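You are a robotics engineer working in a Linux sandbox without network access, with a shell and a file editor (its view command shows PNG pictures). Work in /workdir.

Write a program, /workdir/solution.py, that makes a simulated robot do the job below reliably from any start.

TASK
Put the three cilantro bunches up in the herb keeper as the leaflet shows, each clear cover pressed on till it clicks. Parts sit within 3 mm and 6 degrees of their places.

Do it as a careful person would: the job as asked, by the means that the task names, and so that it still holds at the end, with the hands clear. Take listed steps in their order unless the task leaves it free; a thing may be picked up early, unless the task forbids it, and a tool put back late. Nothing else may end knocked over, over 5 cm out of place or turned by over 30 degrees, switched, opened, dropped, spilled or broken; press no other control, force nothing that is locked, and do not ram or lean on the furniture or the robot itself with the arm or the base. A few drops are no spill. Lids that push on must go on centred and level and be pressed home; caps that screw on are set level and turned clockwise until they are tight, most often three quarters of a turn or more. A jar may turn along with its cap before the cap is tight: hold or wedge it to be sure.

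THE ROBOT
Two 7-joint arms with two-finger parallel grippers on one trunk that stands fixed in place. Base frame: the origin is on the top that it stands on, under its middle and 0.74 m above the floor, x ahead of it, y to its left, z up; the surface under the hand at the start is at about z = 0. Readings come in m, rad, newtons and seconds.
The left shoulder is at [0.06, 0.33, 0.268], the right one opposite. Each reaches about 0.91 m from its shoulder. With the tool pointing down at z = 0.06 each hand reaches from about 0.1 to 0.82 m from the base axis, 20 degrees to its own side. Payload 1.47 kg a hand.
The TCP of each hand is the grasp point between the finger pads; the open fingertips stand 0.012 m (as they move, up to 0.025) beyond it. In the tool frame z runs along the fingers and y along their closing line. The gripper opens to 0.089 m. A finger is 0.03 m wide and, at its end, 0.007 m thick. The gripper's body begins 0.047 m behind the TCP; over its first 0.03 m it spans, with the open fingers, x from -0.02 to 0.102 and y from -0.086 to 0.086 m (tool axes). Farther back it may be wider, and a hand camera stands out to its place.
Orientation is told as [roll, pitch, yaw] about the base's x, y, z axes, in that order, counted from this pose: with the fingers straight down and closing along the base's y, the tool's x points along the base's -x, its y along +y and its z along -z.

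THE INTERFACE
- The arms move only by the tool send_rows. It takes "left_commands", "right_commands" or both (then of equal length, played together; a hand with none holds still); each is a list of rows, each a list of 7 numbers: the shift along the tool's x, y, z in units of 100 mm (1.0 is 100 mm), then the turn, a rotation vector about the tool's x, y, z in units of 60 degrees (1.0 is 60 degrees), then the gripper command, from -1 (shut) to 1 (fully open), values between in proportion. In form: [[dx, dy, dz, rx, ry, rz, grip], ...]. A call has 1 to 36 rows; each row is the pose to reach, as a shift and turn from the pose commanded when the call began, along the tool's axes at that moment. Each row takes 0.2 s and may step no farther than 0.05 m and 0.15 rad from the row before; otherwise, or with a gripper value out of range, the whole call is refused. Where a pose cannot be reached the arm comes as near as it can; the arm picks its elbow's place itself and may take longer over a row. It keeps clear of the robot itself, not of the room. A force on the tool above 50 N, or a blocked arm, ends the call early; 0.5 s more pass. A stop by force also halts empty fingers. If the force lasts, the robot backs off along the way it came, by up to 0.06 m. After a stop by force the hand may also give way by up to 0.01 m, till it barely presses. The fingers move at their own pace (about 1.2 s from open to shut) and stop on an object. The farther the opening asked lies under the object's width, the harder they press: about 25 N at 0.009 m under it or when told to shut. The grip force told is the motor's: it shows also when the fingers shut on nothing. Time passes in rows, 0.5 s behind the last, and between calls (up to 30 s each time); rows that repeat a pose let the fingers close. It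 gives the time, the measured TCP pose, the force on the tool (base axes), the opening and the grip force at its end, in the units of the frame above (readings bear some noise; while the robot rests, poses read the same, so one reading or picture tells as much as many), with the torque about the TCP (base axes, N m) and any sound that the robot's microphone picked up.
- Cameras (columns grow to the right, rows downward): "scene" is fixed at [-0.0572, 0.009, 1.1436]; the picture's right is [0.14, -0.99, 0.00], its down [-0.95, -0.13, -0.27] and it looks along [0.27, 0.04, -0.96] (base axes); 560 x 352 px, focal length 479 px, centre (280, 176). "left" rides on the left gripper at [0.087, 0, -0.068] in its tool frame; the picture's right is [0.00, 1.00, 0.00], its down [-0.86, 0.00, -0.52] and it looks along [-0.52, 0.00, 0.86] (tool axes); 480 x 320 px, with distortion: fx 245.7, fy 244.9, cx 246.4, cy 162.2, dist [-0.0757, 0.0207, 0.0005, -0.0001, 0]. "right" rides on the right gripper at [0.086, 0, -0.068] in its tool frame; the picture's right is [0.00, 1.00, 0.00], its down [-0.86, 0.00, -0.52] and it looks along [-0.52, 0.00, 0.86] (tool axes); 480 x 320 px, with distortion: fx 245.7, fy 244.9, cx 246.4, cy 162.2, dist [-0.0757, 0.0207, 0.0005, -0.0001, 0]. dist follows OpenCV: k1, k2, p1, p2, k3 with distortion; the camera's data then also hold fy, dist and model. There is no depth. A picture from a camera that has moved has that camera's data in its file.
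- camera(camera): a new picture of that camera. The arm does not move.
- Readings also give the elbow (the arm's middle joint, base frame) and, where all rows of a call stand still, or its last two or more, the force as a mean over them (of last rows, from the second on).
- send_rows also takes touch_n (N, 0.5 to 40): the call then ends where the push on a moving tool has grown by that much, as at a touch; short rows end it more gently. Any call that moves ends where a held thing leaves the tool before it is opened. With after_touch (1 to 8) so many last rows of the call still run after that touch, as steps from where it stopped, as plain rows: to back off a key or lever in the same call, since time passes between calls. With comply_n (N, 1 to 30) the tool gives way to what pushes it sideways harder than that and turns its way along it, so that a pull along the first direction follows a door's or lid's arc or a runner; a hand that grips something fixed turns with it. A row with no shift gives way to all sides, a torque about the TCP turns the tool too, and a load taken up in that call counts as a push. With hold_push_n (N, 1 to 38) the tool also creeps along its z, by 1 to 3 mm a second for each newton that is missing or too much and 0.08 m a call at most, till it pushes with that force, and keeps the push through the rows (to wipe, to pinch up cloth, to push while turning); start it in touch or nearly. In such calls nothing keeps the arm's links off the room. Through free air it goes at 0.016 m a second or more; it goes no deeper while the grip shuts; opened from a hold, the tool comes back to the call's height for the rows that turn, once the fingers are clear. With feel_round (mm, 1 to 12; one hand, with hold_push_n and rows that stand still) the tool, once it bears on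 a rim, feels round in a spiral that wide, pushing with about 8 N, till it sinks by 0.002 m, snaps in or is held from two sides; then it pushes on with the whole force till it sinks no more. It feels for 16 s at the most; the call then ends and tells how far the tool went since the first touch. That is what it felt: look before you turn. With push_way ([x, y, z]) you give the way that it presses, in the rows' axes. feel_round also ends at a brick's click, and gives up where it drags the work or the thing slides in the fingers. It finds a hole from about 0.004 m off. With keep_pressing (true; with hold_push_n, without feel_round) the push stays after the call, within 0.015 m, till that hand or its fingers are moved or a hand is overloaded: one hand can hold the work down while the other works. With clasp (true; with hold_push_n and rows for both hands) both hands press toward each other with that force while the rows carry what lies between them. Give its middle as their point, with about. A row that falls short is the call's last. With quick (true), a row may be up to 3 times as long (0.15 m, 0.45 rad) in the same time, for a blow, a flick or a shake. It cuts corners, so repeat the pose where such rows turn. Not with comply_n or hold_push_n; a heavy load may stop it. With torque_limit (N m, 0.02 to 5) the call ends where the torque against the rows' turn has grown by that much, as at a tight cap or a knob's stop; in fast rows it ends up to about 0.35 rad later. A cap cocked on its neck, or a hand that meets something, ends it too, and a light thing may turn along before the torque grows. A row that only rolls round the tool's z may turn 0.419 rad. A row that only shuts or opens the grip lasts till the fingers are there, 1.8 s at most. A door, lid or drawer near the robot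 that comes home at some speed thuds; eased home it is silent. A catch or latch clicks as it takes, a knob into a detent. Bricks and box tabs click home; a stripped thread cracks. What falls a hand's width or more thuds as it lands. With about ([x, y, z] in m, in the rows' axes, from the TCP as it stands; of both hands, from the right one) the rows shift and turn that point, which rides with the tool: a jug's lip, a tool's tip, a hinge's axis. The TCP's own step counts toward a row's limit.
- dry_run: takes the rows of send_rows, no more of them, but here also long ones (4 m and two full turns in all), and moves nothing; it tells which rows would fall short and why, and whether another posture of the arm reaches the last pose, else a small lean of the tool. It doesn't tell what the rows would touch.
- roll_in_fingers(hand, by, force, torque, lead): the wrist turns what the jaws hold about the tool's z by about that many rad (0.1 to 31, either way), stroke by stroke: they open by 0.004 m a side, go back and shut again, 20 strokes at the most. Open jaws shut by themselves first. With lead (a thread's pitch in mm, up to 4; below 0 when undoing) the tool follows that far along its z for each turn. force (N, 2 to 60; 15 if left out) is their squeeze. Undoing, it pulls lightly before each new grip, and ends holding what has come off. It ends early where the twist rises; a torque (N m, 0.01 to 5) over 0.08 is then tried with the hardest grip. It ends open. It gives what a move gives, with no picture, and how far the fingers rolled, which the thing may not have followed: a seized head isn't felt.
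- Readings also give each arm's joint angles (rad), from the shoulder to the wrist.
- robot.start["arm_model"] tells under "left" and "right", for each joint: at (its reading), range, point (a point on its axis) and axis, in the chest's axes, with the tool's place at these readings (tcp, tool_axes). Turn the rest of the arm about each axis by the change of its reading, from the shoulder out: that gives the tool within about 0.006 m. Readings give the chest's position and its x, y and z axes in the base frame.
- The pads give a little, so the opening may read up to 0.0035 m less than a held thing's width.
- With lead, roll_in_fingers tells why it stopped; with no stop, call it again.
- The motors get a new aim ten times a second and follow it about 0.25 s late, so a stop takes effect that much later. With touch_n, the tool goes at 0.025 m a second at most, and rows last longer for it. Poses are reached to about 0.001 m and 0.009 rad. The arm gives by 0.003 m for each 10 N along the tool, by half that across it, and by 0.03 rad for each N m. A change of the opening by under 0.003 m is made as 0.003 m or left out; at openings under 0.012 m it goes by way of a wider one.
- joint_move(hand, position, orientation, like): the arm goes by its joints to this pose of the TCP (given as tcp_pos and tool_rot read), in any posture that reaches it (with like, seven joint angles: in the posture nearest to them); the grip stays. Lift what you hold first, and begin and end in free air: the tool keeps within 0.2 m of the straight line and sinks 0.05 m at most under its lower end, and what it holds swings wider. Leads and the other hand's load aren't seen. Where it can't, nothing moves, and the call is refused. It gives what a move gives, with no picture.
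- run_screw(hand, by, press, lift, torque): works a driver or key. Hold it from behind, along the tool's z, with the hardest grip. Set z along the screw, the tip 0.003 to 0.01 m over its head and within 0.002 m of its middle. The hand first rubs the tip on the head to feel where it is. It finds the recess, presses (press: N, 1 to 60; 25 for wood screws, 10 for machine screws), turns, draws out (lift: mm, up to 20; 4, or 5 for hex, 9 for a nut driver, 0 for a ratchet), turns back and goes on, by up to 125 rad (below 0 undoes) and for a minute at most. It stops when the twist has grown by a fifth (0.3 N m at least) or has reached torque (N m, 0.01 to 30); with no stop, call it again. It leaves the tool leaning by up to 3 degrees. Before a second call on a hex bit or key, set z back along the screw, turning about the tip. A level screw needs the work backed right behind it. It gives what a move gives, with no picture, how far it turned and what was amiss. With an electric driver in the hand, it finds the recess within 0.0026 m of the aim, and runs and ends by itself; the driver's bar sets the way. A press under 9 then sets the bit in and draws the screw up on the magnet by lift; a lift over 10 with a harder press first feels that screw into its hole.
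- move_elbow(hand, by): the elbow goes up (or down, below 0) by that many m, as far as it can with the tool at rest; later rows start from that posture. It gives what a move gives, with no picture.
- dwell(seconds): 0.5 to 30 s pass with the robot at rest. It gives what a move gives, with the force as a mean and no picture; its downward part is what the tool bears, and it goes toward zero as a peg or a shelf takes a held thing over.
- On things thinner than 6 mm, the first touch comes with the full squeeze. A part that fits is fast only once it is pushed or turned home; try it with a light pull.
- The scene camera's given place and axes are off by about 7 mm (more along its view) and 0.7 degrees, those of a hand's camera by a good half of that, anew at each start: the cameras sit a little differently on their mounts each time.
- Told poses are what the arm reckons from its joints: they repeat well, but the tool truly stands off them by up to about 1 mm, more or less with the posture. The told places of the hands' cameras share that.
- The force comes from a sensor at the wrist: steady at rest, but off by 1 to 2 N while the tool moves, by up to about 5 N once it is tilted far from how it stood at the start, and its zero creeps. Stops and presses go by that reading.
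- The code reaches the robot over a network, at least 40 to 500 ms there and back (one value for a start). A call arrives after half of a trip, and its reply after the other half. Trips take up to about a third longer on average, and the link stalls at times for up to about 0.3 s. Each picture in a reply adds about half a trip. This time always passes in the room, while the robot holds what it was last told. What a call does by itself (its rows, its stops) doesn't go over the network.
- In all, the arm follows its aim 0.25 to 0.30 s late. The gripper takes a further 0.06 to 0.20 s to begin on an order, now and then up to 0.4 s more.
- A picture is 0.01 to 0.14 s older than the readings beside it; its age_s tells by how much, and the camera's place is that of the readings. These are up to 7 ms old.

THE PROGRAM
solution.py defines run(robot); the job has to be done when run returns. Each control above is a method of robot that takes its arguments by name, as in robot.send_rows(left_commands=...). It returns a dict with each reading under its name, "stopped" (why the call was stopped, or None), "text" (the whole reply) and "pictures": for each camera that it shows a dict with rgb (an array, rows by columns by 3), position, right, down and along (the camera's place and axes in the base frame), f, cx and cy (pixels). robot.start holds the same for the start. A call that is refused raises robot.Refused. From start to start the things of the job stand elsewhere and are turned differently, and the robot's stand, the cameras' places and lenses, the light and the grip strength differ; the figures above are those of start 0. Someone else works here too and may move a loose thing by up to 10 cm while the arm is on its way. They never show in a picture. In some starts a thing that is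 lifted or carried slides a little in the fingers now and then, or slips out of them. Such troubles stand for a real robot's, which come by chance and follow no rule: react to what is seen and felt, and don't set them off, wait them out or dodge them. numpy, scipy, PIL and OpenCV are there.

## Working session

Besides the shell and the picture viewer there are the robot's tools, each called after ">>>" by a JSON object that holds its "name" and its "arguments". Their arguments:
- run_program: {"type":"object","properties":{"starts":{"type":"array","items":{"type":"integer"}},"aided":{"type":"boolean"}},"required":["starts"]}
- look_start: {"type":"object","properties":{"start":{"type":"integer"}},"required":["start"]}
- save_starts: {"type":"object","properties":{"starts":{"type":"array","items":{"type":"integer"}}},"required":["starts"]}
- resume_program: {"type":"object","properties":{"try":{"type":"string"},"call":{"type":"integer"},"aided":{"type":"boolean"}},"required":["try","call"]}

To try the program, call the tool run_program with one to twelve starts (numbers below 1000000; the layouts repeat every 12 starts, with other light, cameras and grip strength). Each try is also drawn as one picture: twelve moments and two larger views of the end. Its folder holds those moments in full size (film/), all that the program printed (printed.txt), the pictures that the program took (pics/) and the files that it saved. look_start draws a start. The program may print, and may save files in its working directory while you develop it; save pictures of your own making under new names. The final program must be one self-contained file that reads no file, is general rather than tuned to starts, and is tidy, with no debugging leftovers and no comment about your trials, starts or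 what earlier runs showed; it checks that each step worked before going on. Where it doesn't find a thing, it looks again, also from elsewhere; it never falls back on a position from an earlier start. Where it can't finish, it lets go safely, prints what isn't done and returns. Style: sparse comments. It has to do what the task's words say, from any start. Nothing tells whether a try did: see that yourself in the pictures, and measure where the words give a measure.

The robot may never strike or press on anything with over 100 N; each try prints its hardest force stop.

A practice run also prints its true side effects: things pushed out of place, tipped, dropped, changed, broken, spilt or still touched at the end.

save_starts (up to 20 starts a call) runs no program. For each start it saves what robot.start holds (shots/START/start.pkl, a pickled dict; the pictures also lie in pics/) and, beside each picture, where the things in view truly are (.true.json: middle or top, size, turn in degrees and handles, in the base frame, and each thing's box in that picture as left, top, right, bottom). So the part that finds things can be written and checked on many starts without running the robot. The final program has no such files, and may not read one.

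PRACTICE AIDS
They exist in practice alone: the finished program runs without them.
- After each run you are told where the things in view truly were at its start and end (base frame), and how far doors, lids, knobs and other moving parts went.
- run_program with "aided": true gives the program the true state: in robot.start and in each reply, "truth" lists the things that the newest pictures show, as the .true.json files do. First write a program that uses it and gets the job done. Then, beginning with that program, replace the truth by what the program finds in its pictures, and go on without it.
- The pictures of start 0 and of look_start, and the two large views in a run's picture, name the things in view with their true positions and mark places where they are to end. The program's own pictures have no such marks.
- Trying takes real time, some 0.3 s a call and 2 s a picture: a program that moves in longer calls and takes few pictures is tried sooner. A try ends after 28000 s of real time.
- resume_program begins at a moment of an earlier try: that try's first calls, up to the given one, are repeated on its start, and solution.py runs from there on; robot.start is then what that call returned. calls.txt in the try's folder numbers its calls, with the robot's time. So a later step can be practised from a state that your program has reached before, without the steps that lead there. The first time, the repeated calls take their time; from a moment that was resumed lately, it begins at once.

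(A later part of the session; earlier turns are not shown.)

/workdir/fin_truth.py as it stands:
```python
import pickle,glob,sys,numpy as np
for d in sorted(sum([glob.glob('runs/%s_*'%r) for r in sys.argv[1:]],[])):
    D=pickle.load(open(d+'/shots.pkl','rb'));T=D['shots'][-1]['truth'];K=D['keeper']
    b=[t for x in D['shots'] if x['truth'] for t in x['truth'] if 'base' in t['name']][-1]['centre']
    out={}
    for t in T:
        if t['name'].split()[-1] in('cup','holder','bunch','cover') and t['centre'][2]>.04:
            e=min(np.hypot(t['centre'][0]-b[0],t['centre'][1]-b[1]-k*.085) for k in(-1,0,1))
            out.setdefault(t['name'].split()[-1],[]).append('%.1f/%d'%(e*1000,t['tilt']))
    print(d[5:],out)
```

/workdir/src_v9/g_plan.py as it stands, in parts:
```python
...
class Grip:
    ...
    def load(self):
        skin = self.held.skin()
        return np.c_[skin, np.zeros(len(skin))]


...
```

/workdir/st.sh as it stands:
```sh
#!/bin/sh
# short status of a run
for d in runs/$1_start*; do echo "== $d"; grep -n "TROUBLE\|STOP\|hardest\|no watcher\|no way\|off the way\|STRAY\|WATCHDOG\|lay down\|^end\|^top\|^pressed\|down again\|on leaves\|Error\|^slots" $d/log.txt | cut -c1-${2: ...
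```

>>> {"name": "run_program", "arguments": {"starts": [240,241,242,243,244,245,246,247], "aided": true}}

```text
start 240: the program ran to its end; ended at 999 s after 478 calls; force stops 0; side effects: none; picture: runs/034_start240/film.png
truly, at the start (base frame, m): keeper cup middle [0.159, 0.174, 0.035], turned -28.0 degrees; stem holder middle [0.34, 0.258, 0.028], turned 169.0 degrees; cilantro bunch middle [0.242, -0.189, 0.03], turned -90.0 degrees; keeper cup middle [0.21, 0.326, 0.039], turned -90.0 degrees; stem holder middle [0.317, 0.349, 0.028], turned 136.0 degrees; cilantro bunch middle [0.242, -0.264, 0.03], turned -90.0 degrees; stem holder middle [0.312, 0.477, 0.023], turned 22.0 degrees; cilantro bunch middle [0.242, -0.339, 0.03], turned -90.0 degrees; clear cover middle [0.399, -0.08, 0.028], turned -125.0 degrees; clear cover middle [0.388, -0.171, 0.038], turned -177.0 degrees; clear cover middle [0.371, -0.371, 0.038], turned -159.0 degrees; herb keeper leaflet middle [0.557, 0.289, 0.133], turned -96.0 degrees; herb keeper base middle [0.3, 0.026, 0.016], turned -90.0 degrees; cup board middle [0.265, 0.326, 0.005], turned -90.0 degrees
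truly, at the end (base frame, m): keeper cup middle [0.301, -0.059, 0.043], turned 19.0 degrees; stem holder middle [0.301, -0.06, 0.064], turned 168.0 degrees; cilantro bunch middle [0.301, 0.113, 0.09], turned 67.0 degrees; keeper cup middle [0.301, 0.112, 0.043], turned -80.0 degrees; stem holder middle [0.301, 0.027, 0.064], turned 134.0 degrees; cilantro bunch middle [0.3, 0.026, 0.09], turned 74.0 degrees; keeper cup middle [0.3, 0.027, 0.043], turned 103.0 degrees; stem holder middle [0.301, 0.112, 0.064], turned 158.0 degrees; cilantro bunch middle [0.3, -0.061, 0.09], turned 21.0 degrees; clear cover middle [0.301, -0.059, 0.118], turned -33.0 degrees; clear cover middle [0.3, 0.027, 0.118], turned -42.0 degrees; clear cover middle [0.301, 0.112, 0.118], turned -71.0 degrees; cup board middle [0.265, 0.326, 0.005], turned -90.0 degrees; herb board middle [0.295, -0.264, 0.011], turned -90.0 degrees; herb keeper leaflet middle [0.557, 0.289, 0.133], turned -96.0 degrees
truly, parts that move: top right island unit drawer slides from 0 (shut) to 475 (open) mm: 0 at the start, 0 to 0 on the way, 0 at the end
Done: all three covers clicked.

start 241: the program ran to its end; ended at 926 s after 444 calls; force stops 0; side effects: none; picture: runs/034_start241/film.png
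truly, at the start (base frame, m): keeper cup middle [0.236, 0.124, 0.039], turned -21.0 degrees; stem holder middle [0.325, 0.099, 0.028], turned 97.0 degrees; cilantro bunch middle [0.3, -0.298, 0.03], turned -90.0 degrees; keeper cup middle [0.26, 0.216, 0.039], turned -93.0 degrees; stem holder middle [0.396, 0.175, 0.028], turned -18.0 degrees; cilantro bunch middle [0.3, -0.373, 0.03], turned -90.0 degrees; keeper cup middle [0.217, 0.319, 0.039], turned 131.0 degrees; stem holder middle [0.414, 0.277, 0.028], turned -21.0 degrees; cilantro bunch middle [0.3, -0.448, 0.03], turned -90.0 degrees; clear cover middle [0.408, -0.287, 0.038], turned 163.0 degrees; clear cover middle [0.45, -0.164, 0.028], turned 89.0 degrees; clear cover middle [0.448, -0.503, 0.037], turned 177.0 degrees; herb keeper base middle [0.35, -0.074, 0.016], turned -90.0 degrees; herb keeper leaflet middle [0.603, 0.149, 0.133], turned -82.0 degrees; cup board middle [0.315, 0.213, 0.005], turned -93.0 degrees; herb board middle [0.353, -0.373, 0.011], turned -90.0 degrees
truly, at the end (base frame, m): keeper cup middle [0.35, -0.074, 0.043], turned -4.0 degrees; stem holder middle [0.35, -0.075, 0.064], turned 92.0 degrees; cilantro bunch middle [0.351, -0.16, 0.09], turned 62.0 degrees; keeper cup middle [0.351, -0.159, 0.043], turned -77.0 degrees; stem holder middle [0.35, 0.012, 0.064], turned -5.0 degrees; cilantro bunch middle [0.35, -0.076, 0.09], turned 79.0 degrees; keeper cup middle [0.35, 0.011, 0.043], turned 123.0 degrees; stem holder middle [0.351, -0.158, 0.064], turned -19.0 degrees; cilantro bunch middle [0.349, 0.012, 0.09], turned 54.0 degrees; clear cover middle [0.351, -0.159, 0.118], turned 58.0 degrees; clear cover middle [0.35, -0.074, 0.118], turned -80.0 degrees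; clear cover middle [0.35, 0.011, 0.118], turned -61.0 degrees; herb board middle [0.353, -0.373, 0.011], turned -90.0 degrees; cup board middle [0.315, 0.213, 0.005], turned -93.0 degrees
Done: all three covers clicked.

start 242: the program ran to its end; ended at 957 s after 473 calls; force stops 0; side effects: none; picture: runs/034_start242/film.png
truly, at the start (base frame, m): keeper cup middle [0.227, 0.188, 0.039], turned -113.0 degrees; stem holder middle [0.21, 0.425, 0.024], turned 175.0 degrees; cilantro bunch middle [0.245, -0.26, 0.03], turned -93.0 degrees; keeper cup middle [0.21, 0.276, 0.039], turned -90.0 degrees; stem holder middle [0.289, 0.314, 0.028], turned -16.0 degrees; cilantro bunch middle [0.242, -0.335, 0.03], turned -93.0 degrees; keeper cup middle [0.42, 0.394, 0.026], turned 87.0 degrees; stem holder middle [0.296, 0.387, 0.028], turned -172.0 degrees; cilantro bunch middle [0.239, -0.41, 0.03], turned -93.0 degrees; clear cover middle [0.413, -0.12, 0.028], turned 47.0 degrees; clear cover middle [0.428, -0.314, 0.038], turned 169.0 degrees; clear cover middle [0.422, -0.418, 0.038], turned 62.0 degrees; herb keeper leaflet middle [0.536, 0.225, 0.133], turned -96.0 degrees; herb keeper base middle [0.3, -0.024, 0.016], turned -90.0 degrees; cup board middle [0.265, 0.276, 0.005], turned -90.0 degrees; glass lid middle [0.33, 0.78, 0.2], turned -86.0 degrees
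truly, at the end (base frame, m): keeper cup middle [0.3, -0.109, 0.043], turned -114.0 degrees; stem holder middle [0.301, 0.062, 0.064], turned -75.0 degrees; cilantro bunch middle [0.3, -0.024, 0.09], turned 63.0 degrees; keeper cup middle [0.3, -0.023, 0.043], turned -110.0 degrees; stem holder middle [0.3, -0.109, 0.064], turned -26.0 degrees; cilantro bunch middle [0.3, -0.108, 0.09], turned 34.0 degrees; keeper cup middle [0.3, 0.062, 0.043], turned 4.0 degrees; stem holder middle [0.301, -0.023, 0.064], turned -153.0 degrees; cilantro bunch middle [0.3, 0.063, 0.09], turned 45.0 degrees; clear cover middle [0.3, -0.109, 0.118], turned -71.0 degrees; clear cover middle [0.3, -0.023, 0.118], turned -19.0 degrees; clear cover middle [0.3, 0.062, 0.118], turned 118.0 degrees; herb board middle [0.295, -0.337, 0.011], turned -93.0 degrees; cup board middle [0.265, 0.276, 0.005], turned -90.0 degrees; herb keeper leaflet middle [0.536, 0.225, 0.133], turned -96.0 degrees
truly, parts that move: top right island unit drawer slides from 0 (shut) to 475 (open) mm: 0 at the start, 0 to 0 on the way, 0 at the end
Done: all three covers clicked.

start 243: the program ran to its end; ended at 1008 s after 532 calls; force stops 0; side effects: none; picture: runs/034_start243/film.png
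truly, at the start (base frame, m): keeper cup middle [0.211, 0.153, 0.039], turned 24.0 degrees; stem holder middle [0.338, 0.185, 0.028], turned -122.0 degrees; cilantro bunch middle [0.292, -0.289, 0.03], turned -90.0 degrees; keeper cup middle [0.248, 0.253, 0.039], turned -76.0 degrees; stem holder middle [0.414, 0.255, 0.028], turned -92.0 degrees; cilantro bunch middle [0.292, -0.364, 0.03], turned -90.0 degrees; keeper cup middle [0.27, 0.33, 0.039], turned -94.0 degrees; stem holder middle [0.428, 0.321, 0.028], turned -3.0 degrees; cilantro bunch middle [0.292, -0.439, 0.03], turned -90.0 degrees; clear cover middle [0.25, -0.175, 0.028], turned 46.0 degrees; clear cover middle [0.445, -0.231, 0.037], turned 145.0 degrees; clear cover middle [0.42, -0.462, 0.038], turned -54.0 degrees; herb keeper leaflet middle [0.619, 0.103, 0.133], turned -84.0 degrees; herb keeper base middle [0.35, -0.074, 0.016], turned -90.0 degrees; cup board middle [0.319, 0.237, 0.005], turned -94.0 degrees
truly, at the end (base frame, m): keeper cup middle [0.35, -0.158, 0.043], turned 24.0 degrees; stem holder middle [0.35, -0.159, 0.064], turned -121.0 degrees; cilantro bunch middle [0.351, -0.158, 0.09], turned 56.0 degrees; keeper cup middle [0.35, 0.011, 0.043], turned -156.0 degrees; stem holder middle [0.349, -0.073, 0.064], turned -92.0 degrees; cilantro bunch middle [0.35, -0.072, 0.09], turned 68.0 degrees; keeper cup middle [0.35, -0.073, 0.043], turned 159.0 degrees; stem holder middle [0.351, 0.01, 0.064], turned -13.0 degrees; cilantro bunch middle [0.35, 0.011, 0.09], turned 41.0 degrees; clear cover middle [0.35, -0.158, 0.118], turned -65.0 degrees; clear cover middle [0.35, 0.011, 0.118], turned 101.0 degrees; clear cover middle [0.35, -0.073, 0.118], turned 52.0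 degrees; herb board middle [0.345, -0.364, 0.011], turned -90.0 degrees; cup board middle [0.319, 0.237, 0.005], turned -94.0 degrees
Done: all three covers clicked.

start 244: the program ran to its end; ended at 980 s after 457 calls; force stops 0; side effects: none; picture: runs/034_start244/film.png
truly, at the start (base frame, m): keeper cup middle [0.193, 0.099, 0.035], turned -99.0 degrees; stem holder middle [0.413, 0.129, 0.028], turned 25.0 degrees; cilantro bunch middle [0.285, -0.311, 0.03], turned -85.0 degrees; keeper cup middle [0.26, 0.226, 0.039], turned -90.0 degrees; stem holder middle [0.339, 0.329, 0.028], turned -13.0 degrees; cilantro bunch middle [0.291, -0.386, 0.03], turned -85.0 degrees; keeper cup middle [0.227, 0.312, 0.039], turned 134.0 degrees; stem holder middle [0.436, 0.336, 0.023], turned 54.0 degrees; cilantro bunch middle [0.298, -0.46, 0.03], turned -85.0 degrees; clear cover middle [0.413, -0.286, 0.038], turned 57.0 degrees; clear cover middle [0.47, -0.366, 0.038], turned -166.0 degrees; clear cover middle [0.485, -0.48, 0.038], turned -43.0 degrees; herb keeper base middle [0.35, -0.074, 0.016], turned -90.0 degrees; cup board middle [0.315, 0.226, 0.005], turned -90.0 degrees; herb keeper leaflet middle [0.584, 0.059, 0.133], turned -91.0 degrees; herb board middle [0.344, -0.381, 0.011], turned -85.0 degrees
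truly, at the end (base frame, m): keeper cup middle [0.35, 0.012, 0.043], turned -97.0 degrees; stem holder middle [0.351, -0.16, 0.064], turned 30.0 degrees; cilantro bunch middle [0.349, -0.073, 0.09], turned 18.0 degrees; keeper cup middle [0.351, -0.159, 0.043], turned -89.0 degrees; stem holder middle [0.351, -0.074, 0.064], turned -12.0 degrees; cilantro bunch middle [0.35, -0.16, 0.09], turned 58.0 degrees; keeper cup middle [0.35, -0.073, 0.043], turned 113.0 degrees; stem holder middle [0.349, 0.011, 0.064], turned 54.0 degrees; cilantro bunch middle [0.35, 0.01, 0.09], turned 45.0 degrees; clear cover middle [0.35, -0.073, 0.118], turned 55.0 degrees; clear cover middle [0.35, 0.012, 0.118], turned -121.0 degrees; clear cover middle [0.351, -0.159, 0.118], turned -47.0 degrees; herb board middle [0.344, -0.381, 0.011], turned -85.0 degrees; cup board middle [0.315, 0.226, 0.005], turned -90.0 degrees
Done: all three covers clicked.

start 245: the program ran to its end; ended at 987 s after 460 calls; force stops 0; side effects: none; picture: runs/034_start245/film.png
truly, at the start (base frame, m): keeper cup middle [0.231, 0.113, 0.039], turned 112.0 degrees; stem holder middle [0.313, 0.107, 0.028], turned -21.0 degrees; cilantro bunch middle [0.242, -0.289, 0.03], turned -90.0 degrees; stem holder middle [0.289, 0.25, 0.028], turned 82.0 degrees; cilantro bunch middle [0.242, -0.364, 0.03], turned -90.0 degrees; keeper cup middle [0.224, 0.349, 0.039], turned 42.0 degrees; stem holder middle [0.363, 0.256, 0.028], turned -91.0 degrees; cilantro bunch middle [0.242, -0.439, 0.03], turned -90.0 degrees; clear cover middle [0.2, -0.191, 0.033], turned 149.0 degrees; clear cover middle [0.416, -0.17, 0.028], turned -62.0 degrees; herb keeper leaflet middle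 [0.542, 0.205, 0.133], turned -83.0 degrees; herb keeper base middle [0.3, -0.074, 0.016], turned -90.0 degrees; cup board middle [0.268, 0.228, 0.005], turned -87.0 degrees; glass lid middle [0.33, 0.73, 0.2], turned -86.0 degrees; ladle middle [0.575, 0.67, 0.204], turned 94.0 degrees
truly, at the end (base frame, m): keeper cup middle [0.3, -0.159, 0.043], turned 108.0 degrees; stem holder middle [0.3, -0.159, 0.064], turned -32.0 degrees; cilantro bunch middle [0.301, -0.158, 0.09], turned 28.0 degrees; keeper cup middle [0.3, 0.011, 0.043], turned -158.0 degrees; stem holder middle [0.3, -0.074, 0.064], turned 75.0 degrees; cilantro bunch middle [0.299, -0.074, 0.09], turned 75.0 degrees; keeper cup middle [0.3, -0.073, 0.043], turned 78.0 degrees; stem holder middle [0.3, 0.01, 0.064], turned -94.0 degrees; cilantro bunch middle [0.301, 0.01, 0.09], turned 40.0 degrees; clear cover middle [0.3, -0.073, 0.118], turned 42.0 degrees; clear cover middle [0.3, 0.011, 0.118], turned 79.0 degrees; clear cover middle [0.3, -0.159, 0.118], turned -39.0 degrees; herb board middle [0.295, -0.364, 0.011], turned -90.0 degrees; cup board middle [0.268, 0.228, 0.005], turned -87.0 degrees; herb keeper leaflet middle [0.542, 0.205, 0.133], turned -83.0 degrees
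truly, parts that move: top right island unit drawer slides from 0 (shut) to 475 (open) mm: 0 at the start, 0 to 0 on the way, 0 at the end; brown pizza box inner wall turns from 90 (shut) to 0 (open) degrees: -0 at the start, -0 to -0 on the way, -0 at the end; brown pizza box front wall turns from 90 (shut) to 0 (open) degrees: -0 at the start, -0 to -0 on the way, -0 at the end
Done: all three covers clicked.

start 246: the program ran to its end; ended at 1074 s after 538 calls; force stops 0; side effects: none; picture: runs/034_start246/film.png
truly, at the start (base frame, m): keeper cup middle [0.307, 0.216, 0.039], turned 57.0 degrees; stem holder middle [0.338, 0.139, 0.028], turned -3.0 degrees; cilantro bunch middle [0.296, -0.321, 0.03], turned -92.0 degrees; keeper cup middle [0.156, 0.215, 0.026], turned 99.0 degrees; stem holder middle [0.416, 0.105, 0.028], turned 79.0 degrees; cilantro bunch middle [0.293, -0.396, 0.03], turned -92.0 degrees; keeper cup middle [0.233, 0.421, 0.026], turned -148.0 degrees; stem holder middle [0.395, 0.308, 0.028], turned 35.0 degrees; cilantro bunch middle [0.29, -0.47, 0.03], turned -92.0 degrees; clear cover middle [0.458, -0.285, 0.038], turned -169.0 degrees; clear cover middle [0.48, -0.41, 0.038], turned 173.0 degrees; clear cover middle [0.416, -0.479, 0.038], turned 39.0 degrees; herb keeper leaflet middle [0.584, 0.059, 0.133], turned -95.0 degrees; herb keeper base middle [0.35, -0.074, 0.016], turned -90.0 degrees; cup board middle [0.315, 0.226, 0.005], turned -90.0 degrees; glass lid middle [0.38, 0.73, 0.2], turned -86.0 degrees
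truly, at the end (base frame, m): keeper cup middle [0.35, -0.159, 0.043], turned 57.0 degrees; stem holder middle [0.351, -0.075, 0.064], turned -4.0 degrees; cilantro bunch middle [0.35, -0.159, 0.09], turned 60.0 degrees; keeper cup middle [0.351, -0.074, 0.043], turned -131.0 degrees; stem holder middle [0.35, -0.159, 0.064], turned 67.0 degrees; cilantro bunch middle [0.35, -0.073, 0.09], turned 42.0 degrees; keeper cup middle [0.35, 0.011, 0.043], turned 175.0 degrees; stem holder middle [0.351, 0.011, 0.064], turned 36.0 degrees; cilantro bunch middle [0.35, 0.012, 0.09], turned 32.0 degrees; clear cover middle [0.35, -0.159, 0.118], turned -19.0 degrees; clear cover middle [0.35, 0.011, 0.118], turned -160.0 degrees; clear cover middle [0.351, -0.074, 0.118], turned -49.0 degrees; herb board middle [0.346, -0.398, 0.011], turned -92.0 degrees; cup board middle [0.315, 0.226, 0.005], turned -90.0 degrees
truly, parts that move: top right island unit drawer slides from 0 (shut) to 475 (open) mm: 0 at the start, 0 to 0 on the way, 0 at the end; second right island unit drawer slides from 0 (shut) to 475 (open) mm: 0 at the start, 0 to 0 on the way, 0 at the end
Done: all three covers clicked.

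start 247: the program ran to its end; ended at 973 s after 466 calls; force stops 0; side effects: none; picture: runs/034_start247/film.png
truly, at the start (base frame, m): keeper cup middle [0.408, 0.253, 0.039], turned 0.0 degrees; stem holder middle [0.335, 0.146, 0.028], turned -123.0 degrees; cilantro bunch middle [0.302, -0.281, 0.03], turned -98.0 degrees; keeper cup middle [0.26, 0.226, 0.039], turned -90.0 degrees; stem holder middle [0.329, 0.279, 0.028], turned -178.0 degrees; cilantro bunch middle [0.291, -0.355, 0.03], turned -98.0 degrees; keeper cup middle [0.193, 0.321, 0.035], turned -99.0 degrees; stem holder middle [0.345, 0.396, 0.022], turned -166.0 degrees; cilantro bunch middle [0.281, -0.43, 0.03], turned -98.0 degrees; clear cover middle [0.483, -0.216, 0.028], turned 158.0 degrees; clear cover middle [0.448, -0.377, 0.066], turned -98.0 degrees; clear cover middle [0.435, -0.466, 0.066], turned -98.0 degrees; herb keeper leaflet middle [0.62, 0.15, 0.133], turned -99.0 degrees; herb keeper base middle [0.35, -0.074, 0.016], turned -90.0 degrees; cup board middle [0.315, 0.226, 0.005], turned -90.0 degrees; glass lid middle [0.38, 0.73, 0.2], turned -86.0 degrees
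truly, at the end (base frame, m): keeper cup middle [0.35, -0.158, 0.043], turned 0.0 degrees; stem holder middle [0.35, -0.158, 0.064], turned -127.0 degrees; cilantro bunch middle [0.347, -0.073, 0.09], turned 56.0 degrees; keeper cup middle [0.35, -0.073, 0.043], turned -100.0 degrees; stem holder middle [0.349, -0.073, 0.064], turned -175.0 degrees; cilantro bunch middle [0.35, -0.159, 0.09], turned 53.0 degrees; keeper cup middle [0.35, 0.012, 0.043], turned -31.0 degrees; stem holder middle [0.351, 0.011, 0.064], turned -116.0 degrees; cilantro bunch middle [0.349, 0.01, 0.09], turned 33.0 degrees; clear cover middle [0.35, -0.158, 0.118], turned -39.0 degrees; clear cover middle [0.35, -0.073, 0.118], turned -98.0 degrees; clear cover middle [0.35, 0.012, 0.118], turned -90.0 degrees; herb board middle [0.344, -0.363, 0.011], turned -98.0 degrees; cup board middle [0.315, 0.226, 0.005], turned -90.0 degrees
truly, parts that move: top right island unit drawer slides from 0 (shut) to 475 (open) mm: 0 at the start, 0 to 0 on the way, 0 at the end; second right island unit drawer slides from 0 (shut) to 475 (open) mm: 0 at the start, 0 to 0 on the way, 0 at the end
Done: all three covers clicked.
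```

```bash
cd /workdir; ./st.sh 034 200 | grep -v "it sank and bears"; python3 fin_truth.py 034
```

```text
== runs/034_start240
36:no way left 0
37:no way left 0
68:no way right 0
69:no way right 0
124:no way right 0
171:no way right 0
186:down again [0.7, -1.4, -1.2] [-0.6, -0.2, 0.6]
206:no way right 0
207:no way right 0
208:no way right 0
209:no way right 0
241:no way right 0
317:no way right 0
318:no way right 0
319:no way right 0
320:no way right 0
321:no way right 0
322:no way right 0
399:no way right 0
400:no way right 0
473:TROUBLE the bunch could not be gripped [0.2298, -0.3387, 0.0291]
593:no way left 0
594:no way left 0
613:top cover [0.3, -0.1, 1.4]
617:pressed [2.5, 1.9, 0.4]
642:no way left 0
643:no way left 0
658:down again [2.0, -2.4, 2.1] [0.0, 0.4, 2.6]
678:slots [4, 4, 4]
681:end cpu 108.8369 MB 297 t 999.1
== runs/034_start241
24:  STRAY [0.2, 0.1, 0.8, 2.1, -0.1, 0.8, -1.0] [-0.1, 0.0, 1.1, 2.2, -0.1, 0.8, 0.0] [0.2, 0.0, 0.8, 2.2, -0.1, 0.8, 0.0]
25:off the way left 1
122:no way right 0
123:no way right 0
124:no way right 0
156:no way right 0
157:no way right 0
158:no way right 0
190:no way right 0
191:no way right 0
192:no way right 0
262:no way right 0
275:down again [1.0, 0.4, -2.3] [-2.7, 2.5, 9.5]
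295:no way right 0
342:no way right 0
343:no way right 1
344:no way right 0
613:no way left 0
628:down again [-5.1, 3.7, 5.1] [1.7, -0.9, 0.1]
630:down again [-2.7, 7.1, 4.8] [-0.4, 0.0, 2.1]
660:no way left 0
661:no way left 0
693:slots [4, 4, 4]
696:end cpu 94.2542 MB 305 t 926.1
== runs/034_start242
36:no way left 0
49:no way left 0
68:no way right 0
109:  STRAY [2.1, 0.5, -1.5, 2.1, -0.2, 1.4, 2.0] [1.2, 1.4, -2.7, 2.0, 0.6, 2.4, 2.3] [1.7, 1.1, -2.7, 2.1, 0.5, 2.1, 2.7]
110:off the way right 1
116:no way left 0
140:no way right 0
141:no way right 0
142:no way right 0
187:no way right 0
188:no way right 0
189:no way right 0
190:no way right 0
191:no way right 0
192:no way right 0
193:no way right 0
194:no way right 0
195:no way right 0
196:no way right 0
197:no way right 0
198:no way right 0
199:no way right 0
200:no way right 0
201:no way right 0
202:no way right 0
203:no way right 0
204:no way right 0
205:no way right 0
206:no way right 0
207:no way right 0
208:no way right 0
209:no way right 0
210:no way right 0
211:no way right 0
230:no way left 0
259:lay down [0.3, 0.201, 0.038] [1.0, 0.0, 0.0]
318:no way right 0
319:no way right 0
320:no way right 0
321:no way right 0
322:no way right 0
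353:no way right 0
354:no way right 0
355:no way right 0
356:no way right 0
387:no way right 0
388:no way right 0
389:no way right 0
390:no way right 0
616:no way left 0
632:no way left 0
660:no way left 0
661:no way left 0
662:no way left 0
663:no way left 0
736:slots [4, 4, 4]
739:end cpu 98.6591 MB 305 t 957.0
== runs/034_start243
116:no way right 0
117:no way right 0
118:no way right 0
164:no way right 0
165:no way right 0
166:no way right 0
167:no way right 0
168:no way right 0
182:down again [1.9, -1.2, -0.6] [-7.2, 11.1, 10.3]
202:no way right 0
203:no way right 0
204:no way right 0
236:no way right 0
545:no way left 0
546:no way left 0
547:no way left 0
548:no way left 0
549:no way left 0
550:no way left 0
551:no way left 0
552:no way left 0
553:no way left 0
568:down again [1.6, -2.2, 0.9] [-0.1, 0.1, 0.7]
608:  STOP call 414 joint_move stopped (right hand): the held thing left the tool; the commanded pose is now the measured one [-0.456, -0.846, 0.187, 2.133, 0.147, 1.843, 1.276] [0.098, 0.202, 0.168, 
609:TROUBLE the cover slipped out of the fingers [0.4163, -0.4413, 0.1734]
645:slots [4, 3, 3]
708:no way left 0
709:no way left 0
710:no way left 0
711:no way left 0
785:slots [4, 4, 4]
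788:end cpu 93.605 MB 308 t 1007.9
== runs/034_start244
48:no way left 0
128:no way right 0
129:no way right 0
130:no way right 0
162:no way right 0
163:no way right 0
164:no way right 0
165:no way right 0
166:no way right 0
167:no way right 0
168:no way right 0
169:no way right 0
170:no way right 1
171:no way right 0
172:no way right 0
204:no way right 0
205:no way right 0
206:no way right 0
207:no way right 1
208:no way right 0
209:no way right 0
210:no way right 0
211:no way right 1
212:no way right 0
274:no way right 0
305:no way right 0
306:no way right 0
307:no way right 0
308:no way right 0
309:no way right 0
310:no way right 0
311:no way right 0
312:no way right 0
313:no way right 0
314:no way right 1
315:no way right 0
316:no way right 0
317:no way right 0
318:no way right 0
319:no way right 0
320:no way right 0
354:lay down [0.58, -0.33, 0.0035] [0.0, 0.0, 1.0]
456:no way left 0
457:no way left 0
561:no way left 0
575:down again [-1.7, -4.7, 5.5] [-0.5, 0.4, 2.0]
577:down again [-2.1, 0.7, 4.4] [-0.1, 0.4, 1.8]
618:no way left 0
619:no way left 0
620:no way left 0
621:no way left 0
622:no way left 0
680:down again [1.6, -2.5, 2.6] [-0.6, 0.5, 4.1]
687:top cover [0.6, 0.3, 1.6]
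691:pressed [2.3, 1.3, 0.3]
706:slots [4, 4, 4]
709:end cpu 112.1531 MB 308 t 979.8
== runs/034_start245
36:no way left 0
67:no way right 0
122:no way right 0
169:no way right 0
183:down again [3.7, 1.0, -0.9] [-12.3, 2.0, 12.2]
203:no way right 0
235:no way right 0
250:no way right 0
354:down again [-3.6, -2.3, -1.8] [9.0, 3.1, 6.6]
546:no way left 0
547:no way left 0
548:no way left 0
549:no way left 0
550:no way left 0
551:no way left 0
552:no way left 0
553:no way left 0
554:no way left 0
555:no way left 0
556:no way left 0
609:no way left 0
610:no way left 0
611:no way left 0
612:no way left 0
674:slots [4, 4, 4]
677:end cpu 93.059 MB 303 t 986.7
== runs/034_start246
122:no way right 0
123:no way right 0
124:no way right 0
149:no way left 0
150:no way left 0
151:no way left 0
160:no way left 0
181:lay down [0.2, -0.173, 0.029] [0.0, 0.0, 1.0]
191:no way left 0
227:no way right 0
228:no way right 0
229:no way right 0
295:lay down [0.28, 0.247, 0.038] [1.0, 0.0, 0.0]
355:no way right 0
356:no way right 0
357:no way right 0
358:no way right 0
359:no way right 0
360:no way right 0
361:no way right 0
362:no way right 0
363:no way right 0
364:no way right 0
410:no way right 0
441:no way right 0
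489:lay down [0.58, -0.373, 0.0035] [0.0, 0.0, 1.0]
683:no way left 0
684:no way left 0
738:no way left 0
739:no way left 0
813:slots [4, 4, 4]
816:end cpu 139.2625 MB 320 t 1073.8
== runs/034_start247
116:no way right 0
117:no way right 0
118:no way right 0
162:no way right 0
207:no way right 0
208:no way right 0
209:no way right 0
210:no way right 0
211:no way right 0
212:no way right 0
256:no way right 0
299:no way right 0
342:lay down [0.32, 0.19, 0.0334] [1.0, 0.0, 0.0]
369:no way right 0
370:no way right 0
371:no way right 0
372:no way right 0
373:no way right 0
374:no way right 0
375:no way right 0
376:no way right 0
377:no way right 0
378:no way right 0
379:no way right 0
380:no way right 0
381:no way right 0
382:no way right 0
383:no way right 0
384:no way right 0
385:no way right 0
386:no way right 0
387:no way right 0
388:no way right 0
389:no way right 0
445:no way right 0
652:no way left 0
653:no way left 0
654:no way left 0
655:no way left 0
728:slots [4, 4, 4]
731:end cpu 102.4994 MB 310 t 972.4
034_start240 {'cup': ['1.0/0', '1.4/0', '1.0/0'], 'holder': ['1.4/0', '1.4/0', '1.4/0'], 'bunch': ['2.2/4', '0.0/4', '2.0/0'], 'cover': ['1.0/0', '1.0/0', '1.4/0']}
034_start241 {'cup': ['0.0/0', '1.0/0', '0.0/0'], 'holder': ['1.0/0', '1.0/0', '1.4/0'], 'bunch': ['1.4/3', '2.0/0', '1.4/3'], 'cover': ['1.0/0', '0.0/0', '0.0/0']}
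034_start242 {'cup': ['0.0/0', '1.0/0', '1.0/0'], 'holder': ['1.4/0', '0.0/0', '1.4/0'], 'bunch': ['0.0/4', '1.0/3', '2.0/3'], 'cover': ['0.0/0', '1.0/0', '1.0/0']}
034_start243 {'cup': ['1.0/0', '0.0/0', '1.0/0'], 'holder': ['0.0/0', '1.4/0', '1.4/0'], 'bunch': ['1.4/3', '2.0/0', '0.0/0'], 'cover': ['1.0/0', '0.0/0', '1.0/0']}
034_start244 {'cup': ['1.0/0', '1.0/0', '1.0/0'], 'holder': ['1.4/0', '1.0/0', '1.0/0'], 'bunch': ['1.4/4', '1.0/0', '1.0/0'], 'cover': ['1.0/0', '1.0/0', '1.0/0']}
034_start245 {'cup': ['0.0/0', '0.0/0', '1.0/0'], 'holder': ['0.0/0', '0.0/0', '1.0/0'], 'bunch': ['1.4/3', '1.0/3', '1.4/0'], 'cover': ['1.0/0', '0.0/0', '0.0/0']}
034_start246 {'cup': ['0.0/0', '1.0/0', '0.0/0'], 'holder': ['1.4/0', '0.0/0', '1.0/0'], 'bunch': ['0.0/2', '1.0/3', '1.0/3'], 'cover': ['0.0/0', '0.0/0', '1.0/0']}
034_start247 {'cup': ['1.0/0', '1.0/0', '1.0/0'], 'holder': ['1.0/0', '1.4/0', '1.0/0'], 'bunch': ['3.2/0', '0.0/3', '1.4/3'], 'cover': ['1.0/0', '1.0/0', '1.0/0']}
```

```bash
cd /workdir; sed -i 's/no way/no way [a-z]* [1-9]/' st.sh; cat st.sh; grep -h "TRUE leaning" runs/034_start24*/log.txt | cut -c1-120; grep -h -A1 "TRUE held bunch" runs/034_start24[0-3]/log.txt | cut -c1-120 | grep -v "^--\|base from"
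```

```text
#!/bin/sh
# short status of a run
for d in runs/$1_start*; do echo "== $d"; grep -n "TROUBLE\|STOP\|hardest\|no watcher\|no way [a-z]* [1-9]\|off the way\|STRAY\|WATCHDOG\|lay down\|^end\|^top\|^pressed\|down again\|on leaves\|Error\|^slots" $d/log.txt | cut -c1-${2:-130}; done
   TRUE leaning bunch [0.297, 0.115, 0.09] tilt 7 est-true [-0.0, -0.2, -0.3] 6.9
   TRUE leaning bunch [0.295, 0.028, 0.09] tilt 7 est-true [0.8, -0.0, -0.3] 7.0
   TRUE leaning bunch [0.3, -0.056, 0.09] tilt 5 est-true [2.3, 1.2, -0.3] 6.7
   TRUE leaning bunch [0.348, 0.014, 0.09] tilt 7 est-true [0.8, 1.5, -0.3] 7.0
   TRUE leaning bunch [0.353, -0.071, 0.09] tilt 5 est-true [0.2, -0.1, -0.1] 4.7
   TRUE leaning bunch [0.352, -0.162, 0.09] tilt 5 est-true [0.8, 2.0, -0.1] 3.4
   TRUE leaning bunch [0.299, 0.065, 0.09] tilt 7 est-true [-0.4, 1.1, -0.3] 6.8
   TRUE leaning bunch [0.297, -0.023, 0.09] tilt 7 est-true [-0.8, 0.1, -0.3] 7.0
   TRUE leaning bunch [0.299, -0.105, 0.09] tilt 7 est-true [-0.7, 0.6, -0.3] 6.9
   TRUE leaning bunch [0.349, 0.01, 0.09] tilt 0 est-true [0.6, 1.8, -0.0] 0.0
   TRUE leaning bunch [0.351, -0.072, 0.09] tilt 0 est-true [-2.3, 0.8, -0.1] 3.4
   TRUE leaning bunch [0.35, -0.155, 0.09] tilt 7 est-true [0.6, 1.2, -0.3] 7.0
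   TRUE leaning bunch [0.349, 0.015, 0.09] tilt 7 est-true [-0.7, 0.7, -0.3] 7.0
   TRUE leaning bunch [0.349, -0.07, 0.09] tilt 7 est-true [0.8, 1.3, -0.3] 7.0
   TRUE leaning bunch [0.35, -0.155, 0.09] tilt 7 est-true [1.3, 1.3, -0.3] 7.0
   TRUE leaning bunch [0.296, 0.014, 0.09] tilt 6 est-true [0.0, 0.3, -0.3] 6.9
   TRUE leaning bunch [0.296, -0.073, 0.09] tilt 7 est-true [-0.8, 0.8, -0.3] 7.0
   TRUE leaning bunch [0.299, -0.155, 0.09] tilt 7 est-true [-0.4, 0.8, -0.3] 7.0
   TRUE leaning bunch [0.348, 0.014, 0.09] tilt 7 est-true [0.8, 0.9, -0.3] 6.9
   TRUE leaning bunch [0.347, -0.073, 0.09] tilt 6 est-true [-0.7, -0.4, -0.3] 6.8
   TRUE leaning bunch [0.349, -0.163, 0.09] tilt 5 est-true [0.5, 0.8, -0.1] 5.0
   TRUE leaning bunch [0.347, 0.015, 0.09] tilt 7 est-true [0.2, -0.4, -0.3] 7.0
   TRUE leaning bunch [0.353, -0.072, 0.09] tilt 4 est-true [-0.4, -0.3, -0.1] 3.4
   TRUE leaning bunch [0.347, -0.159, 0.09] tilt 5 est-true [-0.1, -0.3, -0.2] 6.0
   TRUE held bunch [0.299, 0.112, 0.2] tilt 1 est-true [-0.2, -0.5, -0.5] 1.0
   TRUE held bunch [0.302, 0.026, 0.197] tilt 1 est-true [-0.6, -0.4, 1.0] 1.9
   TRUE held bunch [0.3, -0.059, 0.199] tilt 2 est-true [0.1, 0.1, 0.3] 2.2
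   TRUE held bunch [0.351, 0.012, 0.198] tilt 1 est-true [-0.6, 1.0, -0.1] 2.3
   TRUE held bunch [0.351, -0.073, 0.198] tilt 3 est-true [-0.6, 0.6, 0.6] 4.1
   TRUE held bunch [0.352, -0.158, 0.198] tilt 1 est-true [-0.9, 0.7, 0.1] 2.0
   TRUE held bunch [0.302, 0.06, 0.198] tilt 1 est-true [-0.2, 0.7, -0.7] 0.6
   TRUE held bunch [0.301, -0.024, 0.199] tilt 2 est-true [-1.1, 1.3, 0.1] 2.5
   TRUE held bunch [0.301, -0.107, 0.201] tilt 0 est-true [-1.1, 1.5, -0.8] 1.5
   TRUE held bunch [0.35, 0.011, 0.199] tilt 1 est-true [-0.6, 1.4, -0.3] 1.6
   TRUE held bunch [0.35, -0.073, 0.199] tilt 0 est-true [-0.6, 0.5, 0.8] 1.3
   TRUE held bunch [0.35, -0.158, 0.199] tilt 1 est-true [0.2, -0.3, -0.4] 0.1
```

```bash
cd /workdir; cat > t3.py <<'EOF'
import pickle,numpy as np
D=pickle.load(open('runs/034_start247/shots.pkl','rb'));last=None
for i,x in enumerate(D['shots']):
    T=x['truth'] or []
    r=[(t['name'].split()[-1][:3],t['centre'],t['tilt']) for t in T if abs(t['centre'][0]-.35)<.02 and abs(t['centre'][1]+.074)<.02]
    if r!=last and len(r)>2: print(i,x['call'],r)
    last=r
print([t for t in D['shots'][-1]['truth'] if 'bunch' in t['name']][0])
EOF
python3 t3.py | cut -c1-260 | tail -24
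```

```text
57 183 [('cup', [0.35, -0.074, 0.043], 0), ('hol', [0.351, -0.073, 0.134], 0), ('bas', [0.35, -0.074, 0.016], 0)]
59 189 [('cup', [0.35, -0.073, 0.043], 0), ('hol', [0.35, -0.073, 0.064], 0), ('bas', [0.35, -0.074, 0.016], 0)]
63 197 [('cup', [0.35, -0.073, 0.043], 0), ('hol', [0.35, -0.073, 0.064], 0), ('bas', [0.35, -0.074, 0.016], 0)]
65 215 [('cup', [0.35, -0.073, 0.043], 0), ('hol', [0.35, -0.073, 0.064], 0), ('bas', [0.35, -0.074, 0.016], 0)]
94 314 [('bun', [0.35, -0.073, 0.198], 1), ('cup', [0.35, -0.073, 0.043], 0), ('hol', [0.35, -0.073, 0.064], 0), ('bas', [0.35, -0.074, 0.016], 0)]
96 320 [('bun', [0.353, -0.072, 0.09], 4), ('cup', [0.35, -0.073, 0.043], 0), ('hol', [0.35, -0.073, 0.064], 0), ('bas', [0.35, -0.074, 0.016], 0)]
119 410 [('bun', [0.353, -0.072, 0.09], 4), ('cup', [0.35, -0.073, 0.043], 0), ('hol', [0.35, -0.073, 0.064], 0), ('cov', [0.35, -0.073, 0.263], 0), ('bas', [0.35, -0.074, 0.016], 0)]
121 422 [('bun', [0.347, -0.073, 0.09], 0), ('cup', [0.35, -0.073, 0.043], 0), ('hol', [0.349, -0.073, 0.064], 0), ('cov', [0.35, -0.073, 0.118], 0), ('bas', [0.35, -0.074, 0.016], 0)]
{'name': 'cilantro bunch', 'centre': [0.347, -0.073, 0.09], 'size': [0.041, 0.039, 0.144], 'yaw': 56.0, 'tilt': 0, 'foot_top_z': [0.018, 0.162]}
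```

```bash
cd /workdir; sed -n '172,190p' runs/034_start245/log.txt | cut -c1-200; echo; sed -n '340,360p' runs/034_start245/log.txt | cut -c1-200; echo; sed -n '170,186p' runs/034_start243/log.txt | cut -c1-200
```

```text
watcher [-0.3035, -0.854, 0.4226] 0.29 across 0.6448 sight 0.0136 behind 1.0
  pic 33 call 106
  pic 34 call 107
cocked 0.5955 1.7629
held fits 0.5164 0.2495 [-4.4, -3.0, 17.2] 0.2413
hold [-1.0, 0.4, -0.2] 0.9933
   TRUE held cup [0.299, -0.074, 0.105] tilt 1 est-true [-0.8, 0.4, 0.3] 0.9
base from here [0.3, -0.0, 1.9, -0.9] 0.6606
down [0.4, -0.4, 15.9] [-0.6, -0.3, -0.3]
  MOVED call 110 send_rows keeper cup [0.302, -0.074, 0.044] 3
push 8 {'feel_round': 4} [0.3052, -0.0721, 0.0633] [-12.3, 2.0, 12.2] the left tool went since the first touch: [0.0037, 0.0016, -0.0017]
down again [3.7, 1.0, -0.9] [-12.3, 2.0, 12.2]
  pic 35 call 113
  pic 36 call 114
   TRUE put cup [0.301, -0.074, 0.043] tilt 0 est-true [-1.0, -0.0, -0.1] 0.9
seated cup 0.6127 0.1652 [0.0006, -0.0004, -0.0001] [0.0133, 0.0083, 0.9999]
  snap 2
way () False 1
travel right 1 miss 0.0053 t 244.6

put 0 0.6935 [0.0, 0.0, -1.0] [0.0, 1.0, 0.0]
way () False 1
travel right 1 miss 0.0118 t 431.3
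watcher [0.417, -0.8047, 0.4226] 0.23 across 0.4629 sight 0.0129 behind 1.0
  pic 60 call 212
  pic 61 call 213
cocked 0.427 0.3857
held fits 0.4054 0.3987 [-0.0128, 0.1008, 0.0077] 0.7688
hold [-0.1541, 0.194, 0.7657] 2.8231
   TRUE held stem holder [0.3, 0.013, 0.135] tilt 0 est-true [-0.5, -0.4, 0.5] 2.7
base from here [0.4675, -0.4381, 0.0254, -0.113] 0.5774
down [0.3, -0.3, 7.8] [0.3, -0.3, -0.3]
  MOVED call 216 send_rows keeper cup [0.299, 0.01, 0.044] 3
push 8 {'feel_round': 4} [0.2962, 0.0078, 0.0958] [9.0, 3.1, 6.6] the left tool went since the first touch: [-0.0043, -0.0015, 0.0005]
down again [-3.6, -2.3, -1.8] [9.0, 3.1, 6.6]
  pic 62 call 219
  pic 63 call 220
   TRUE put stem holder [0.298, 0.011, 0.064] tilt 0 est-true [0.2, -0.4, 0.1] 0.4
seated stem holder 0.7536 0.6831 [-0.0013, -0.0008, 0.0001] [0.0012, 0.0069, 1.0]
runs [np.float64(0.08565234194842031), inf, inf]
  snap 6

travel right 1 miss 0.0097 t 204.8
watcher [-0.3035, -0.854, 0.4226] 0.29 across 0.7696 sight 0.0103 behind 1.0
  pic 33 call 108
  pic 34 call 109
cocked 0.5451 0.0396
held fits 0.5514 0.5559 [-0.0038, -0.0165, 0.0513] 0.1736
hold [-0.153, -0.1194, -0.7321] 1.2276
   TRUE held cup [0.35, -0.072, 0.104] tilt 2 est-true [-0.2, -0.6, 0.7] 1.1
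base from here [0.6, -0.5, -2.6, -0.6] 0.6899
down [-0.3, -0.4, 16.2] [0.1, -1.5, 0.0]
  MOVED call 112 send_rows keeper cup [0.351, -0.075, 0.043] 2
push 8 {'feel_round': 4} [0.3506, -0.0752, 0.064] [-7.2, 11.1, 10.3] the left tool went since the first touch: [0.0011, -0.0008, -0.0016]
down again [1.9, -1.2, -0.6] [-7.2, 11.1, 10.3]
  pic 35 call 115
  pic 36 call 116
   TRUE put cup [0.351, -0.074, 0.043] tilt 0 est-true [-0.3, 0.3, -0.4] 1.0
seated cup 0.6248 0.0687 [0.001, -0.0004, -0.0004] [0.0082, 0.0152, 0.9999]
```

```bash
cd /workdir; sed -n '614,640p' runs/034_start241/log.txt | cut -c1-200; echo; sed -n '562,586p' runs/034_start244/log.txt | cut -c1-200; echo; sed -n '596,620p' runs/034_start240/log.txt | cut -c1-200
```

```text
way () False 1
travel left 1 miss 0.012 t 770.9
watcher [0.8727, 0.2445, 0.4226] 0.29 across 0.9968 sight 0.0238 behind 0.0611
  pic 114 call 387
  pic 115 call 388
held fits 0.3276 0.3264 [0.0167, -0.036, 0.1418] 0.2402
hold [0.2, -0.4, 1.2] 0.0419
   TRUE held cover [0.351, -0.075, 0.264] tilt 1 est-true [-0.3, 1.0, -0.5] 0.2
base from here [0.5, -0.6, -1.7, 2.1] 0.7088
lean [0.0544, 0.062, 0.9966] 0.4396 0.0244
   TRUE leaning bunch [0.353, -0.071, 0.09] tilt 5 est-true [0.2, -0.1, -0.1] 4.7
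down [-0.4, 0.1, 6.2] [-0.5, 0.0, 0.2]
  MOVED call 393 send_rows keeper cup [0.349, -0.074, 0.043] 0
push 8 {'feel_round': 5} [0.3506, -0.0809, 0.1612] [1.1, -1.6, 6.0] the right tool went since the first touch: [-0.0047, 0.0031, -0.0009]
down again [-5.1, 3.7, 5.1] [1.7, -0.9, 0.1]
push 8 {'feel_round': 9} [0.3527, -0.0772, 0.1611] [-1.6, -0.6, 7.1] the right tool went since the first touch: [0.0029, 0.0033, -0.0005]
down again [-2.7, 7.1, 4.8] [-0.4, 0.0, 2.1]
push 13 {} [0.3532, -0.0773, 0.1604] [-3.4, -0.8, 13.2] 
  NOTE call 398 heard: snap
push 20 {} [0.3535, -0.0774, 0.16] [-4.7, -3.0, 20.7] heard: snap
way () False 1
travel left 1 miss 0.0093 t 839.0
way (0.25, 0.4, 0.6) False 2
travel right 2 miss 0.0278 t 841.8
  pic 116 call 404
way () False 1
travel right 1 miss 0.0084 t 844.6

way (0.25, 0.4, 0.6) False 2
travel left 2 miss 0.0054 t 706.3
watcher [-0.8313, 0.3611, 0.4226] 0.29 across 0.9981 sight 0.0531 behind 0.0577
  pic 98 call 352
  pic 99 call 353
held fits 0.4672 0.4693 [0.0177, 0.0275, -0.1656] 0.2771
hold [0.1, -0.4, -2.3] 0.0226
   TRUE held cover [0.35, 0.011, 0.257] tilt 1 est-true [-0.8, 1.6, 3.8] 0.1
base from here [-0.4, -1.2, -2.3, 2.8] 0.7793
lean [-0.0602, 0.1052, 0.9926] 0.6618 0.0341
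   TRUE leaning bunch [0.349, 0.015, 0.09] tilt 7 est-true [-0.7, 0.7, -0.3] 7.0
down [0.0, -0.1, 5.8] [-0.6, -0.1, 1.3]
push 8 {'feel_round': 5} [0.3489, 0.0069, 0.1673] [1.7, 1.5, 7.6] the right tool went since the first touch: [-0.0019, -0.0051, -0.0002]
down again [-1.7, -4.7, 5.5] [-0.5, 0.4, 2.0]
push 8 {'feel_round': 9} [0.3482, 0.0128, 0.1662] [0.1, -1.4, 8.3] the right tool went since the first touch: [-0.0011, 0.0053, -0.0009]
down again [-2.1, 0.7, 4.4] [-0.1, 0.4, 1.8]
push 13 {} [0.3489, 0.0134, 0.166] [-1.2, -0.6, 12.3] 
  NOTE call 363 heard: snap
push 20 {} [0.3496, 0.0146, 0.1647] [-1.1, -1.7, 18.9] heard: snap
way () False 1
travel left 1 miss 0.0068 t 773.7
way () False 1
travel right 1 miss 0.049 t 776.1
  pic 100 call 368
way () False 1

travel left 1 miss 0.0041 t 848.6
watcher [0.6186, 0.6624, 0.4226] 0.23 across 0.8383 sight 0.0305 behind 0.0372
  pic 107 call 414
  pic 108 call 415
held fits 0.4869 0.3545 [0.6, 1.0, 1.5] 0.1988
hold [-0.6729, -0.133, -0.4372] 0.159
   TRUE held cover [0.3, 0.026, 0.263] tilt 0 est-true [-0.1, 0.8, -0.3] 0.1
base from here [1.7, -1.0, -1.5, 1.3] 0.7006
lean [-0.1146, 0.0412, 0.9926] 0.7479 -0.0333
   TRUE leaning bunch [0.295, 0.028, 0.09] tilt 7 est-true [0.8, -0.0, -0.3] 7.0
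down [-0.2466, 0.0801, 0.5186] [-0.3, 0.6, 2.4]
push 13 {} [0.3059, 0.0258, 0.136] [-0.7, 0.0, 12.5] 
push 20 {} [0.3063, 0.0265, 0.1358] [-1.1, -1.2, 20.1] 
way () False 1
travel left 1 miss 0.0482 t 880.5
way () False 1
travel right 1 miss 0.0242 t 883.2
top cover [0.3, -0.1, 1.4]
push 13 {} [0.3014, 0.0274, 0.1994] [-0.9, -1.1, 11.9] 
  NOTE call 430 heard: snap
push 22 {} [0.3025, 0.0283, 0.1987] [-3.0, -2.5, 22.2] heard: snap
pressed [2.5, 1.9, 0.4]
way () False 1
travel right 1 miss 0.01 t 900.5
  pic 109 call 433
```

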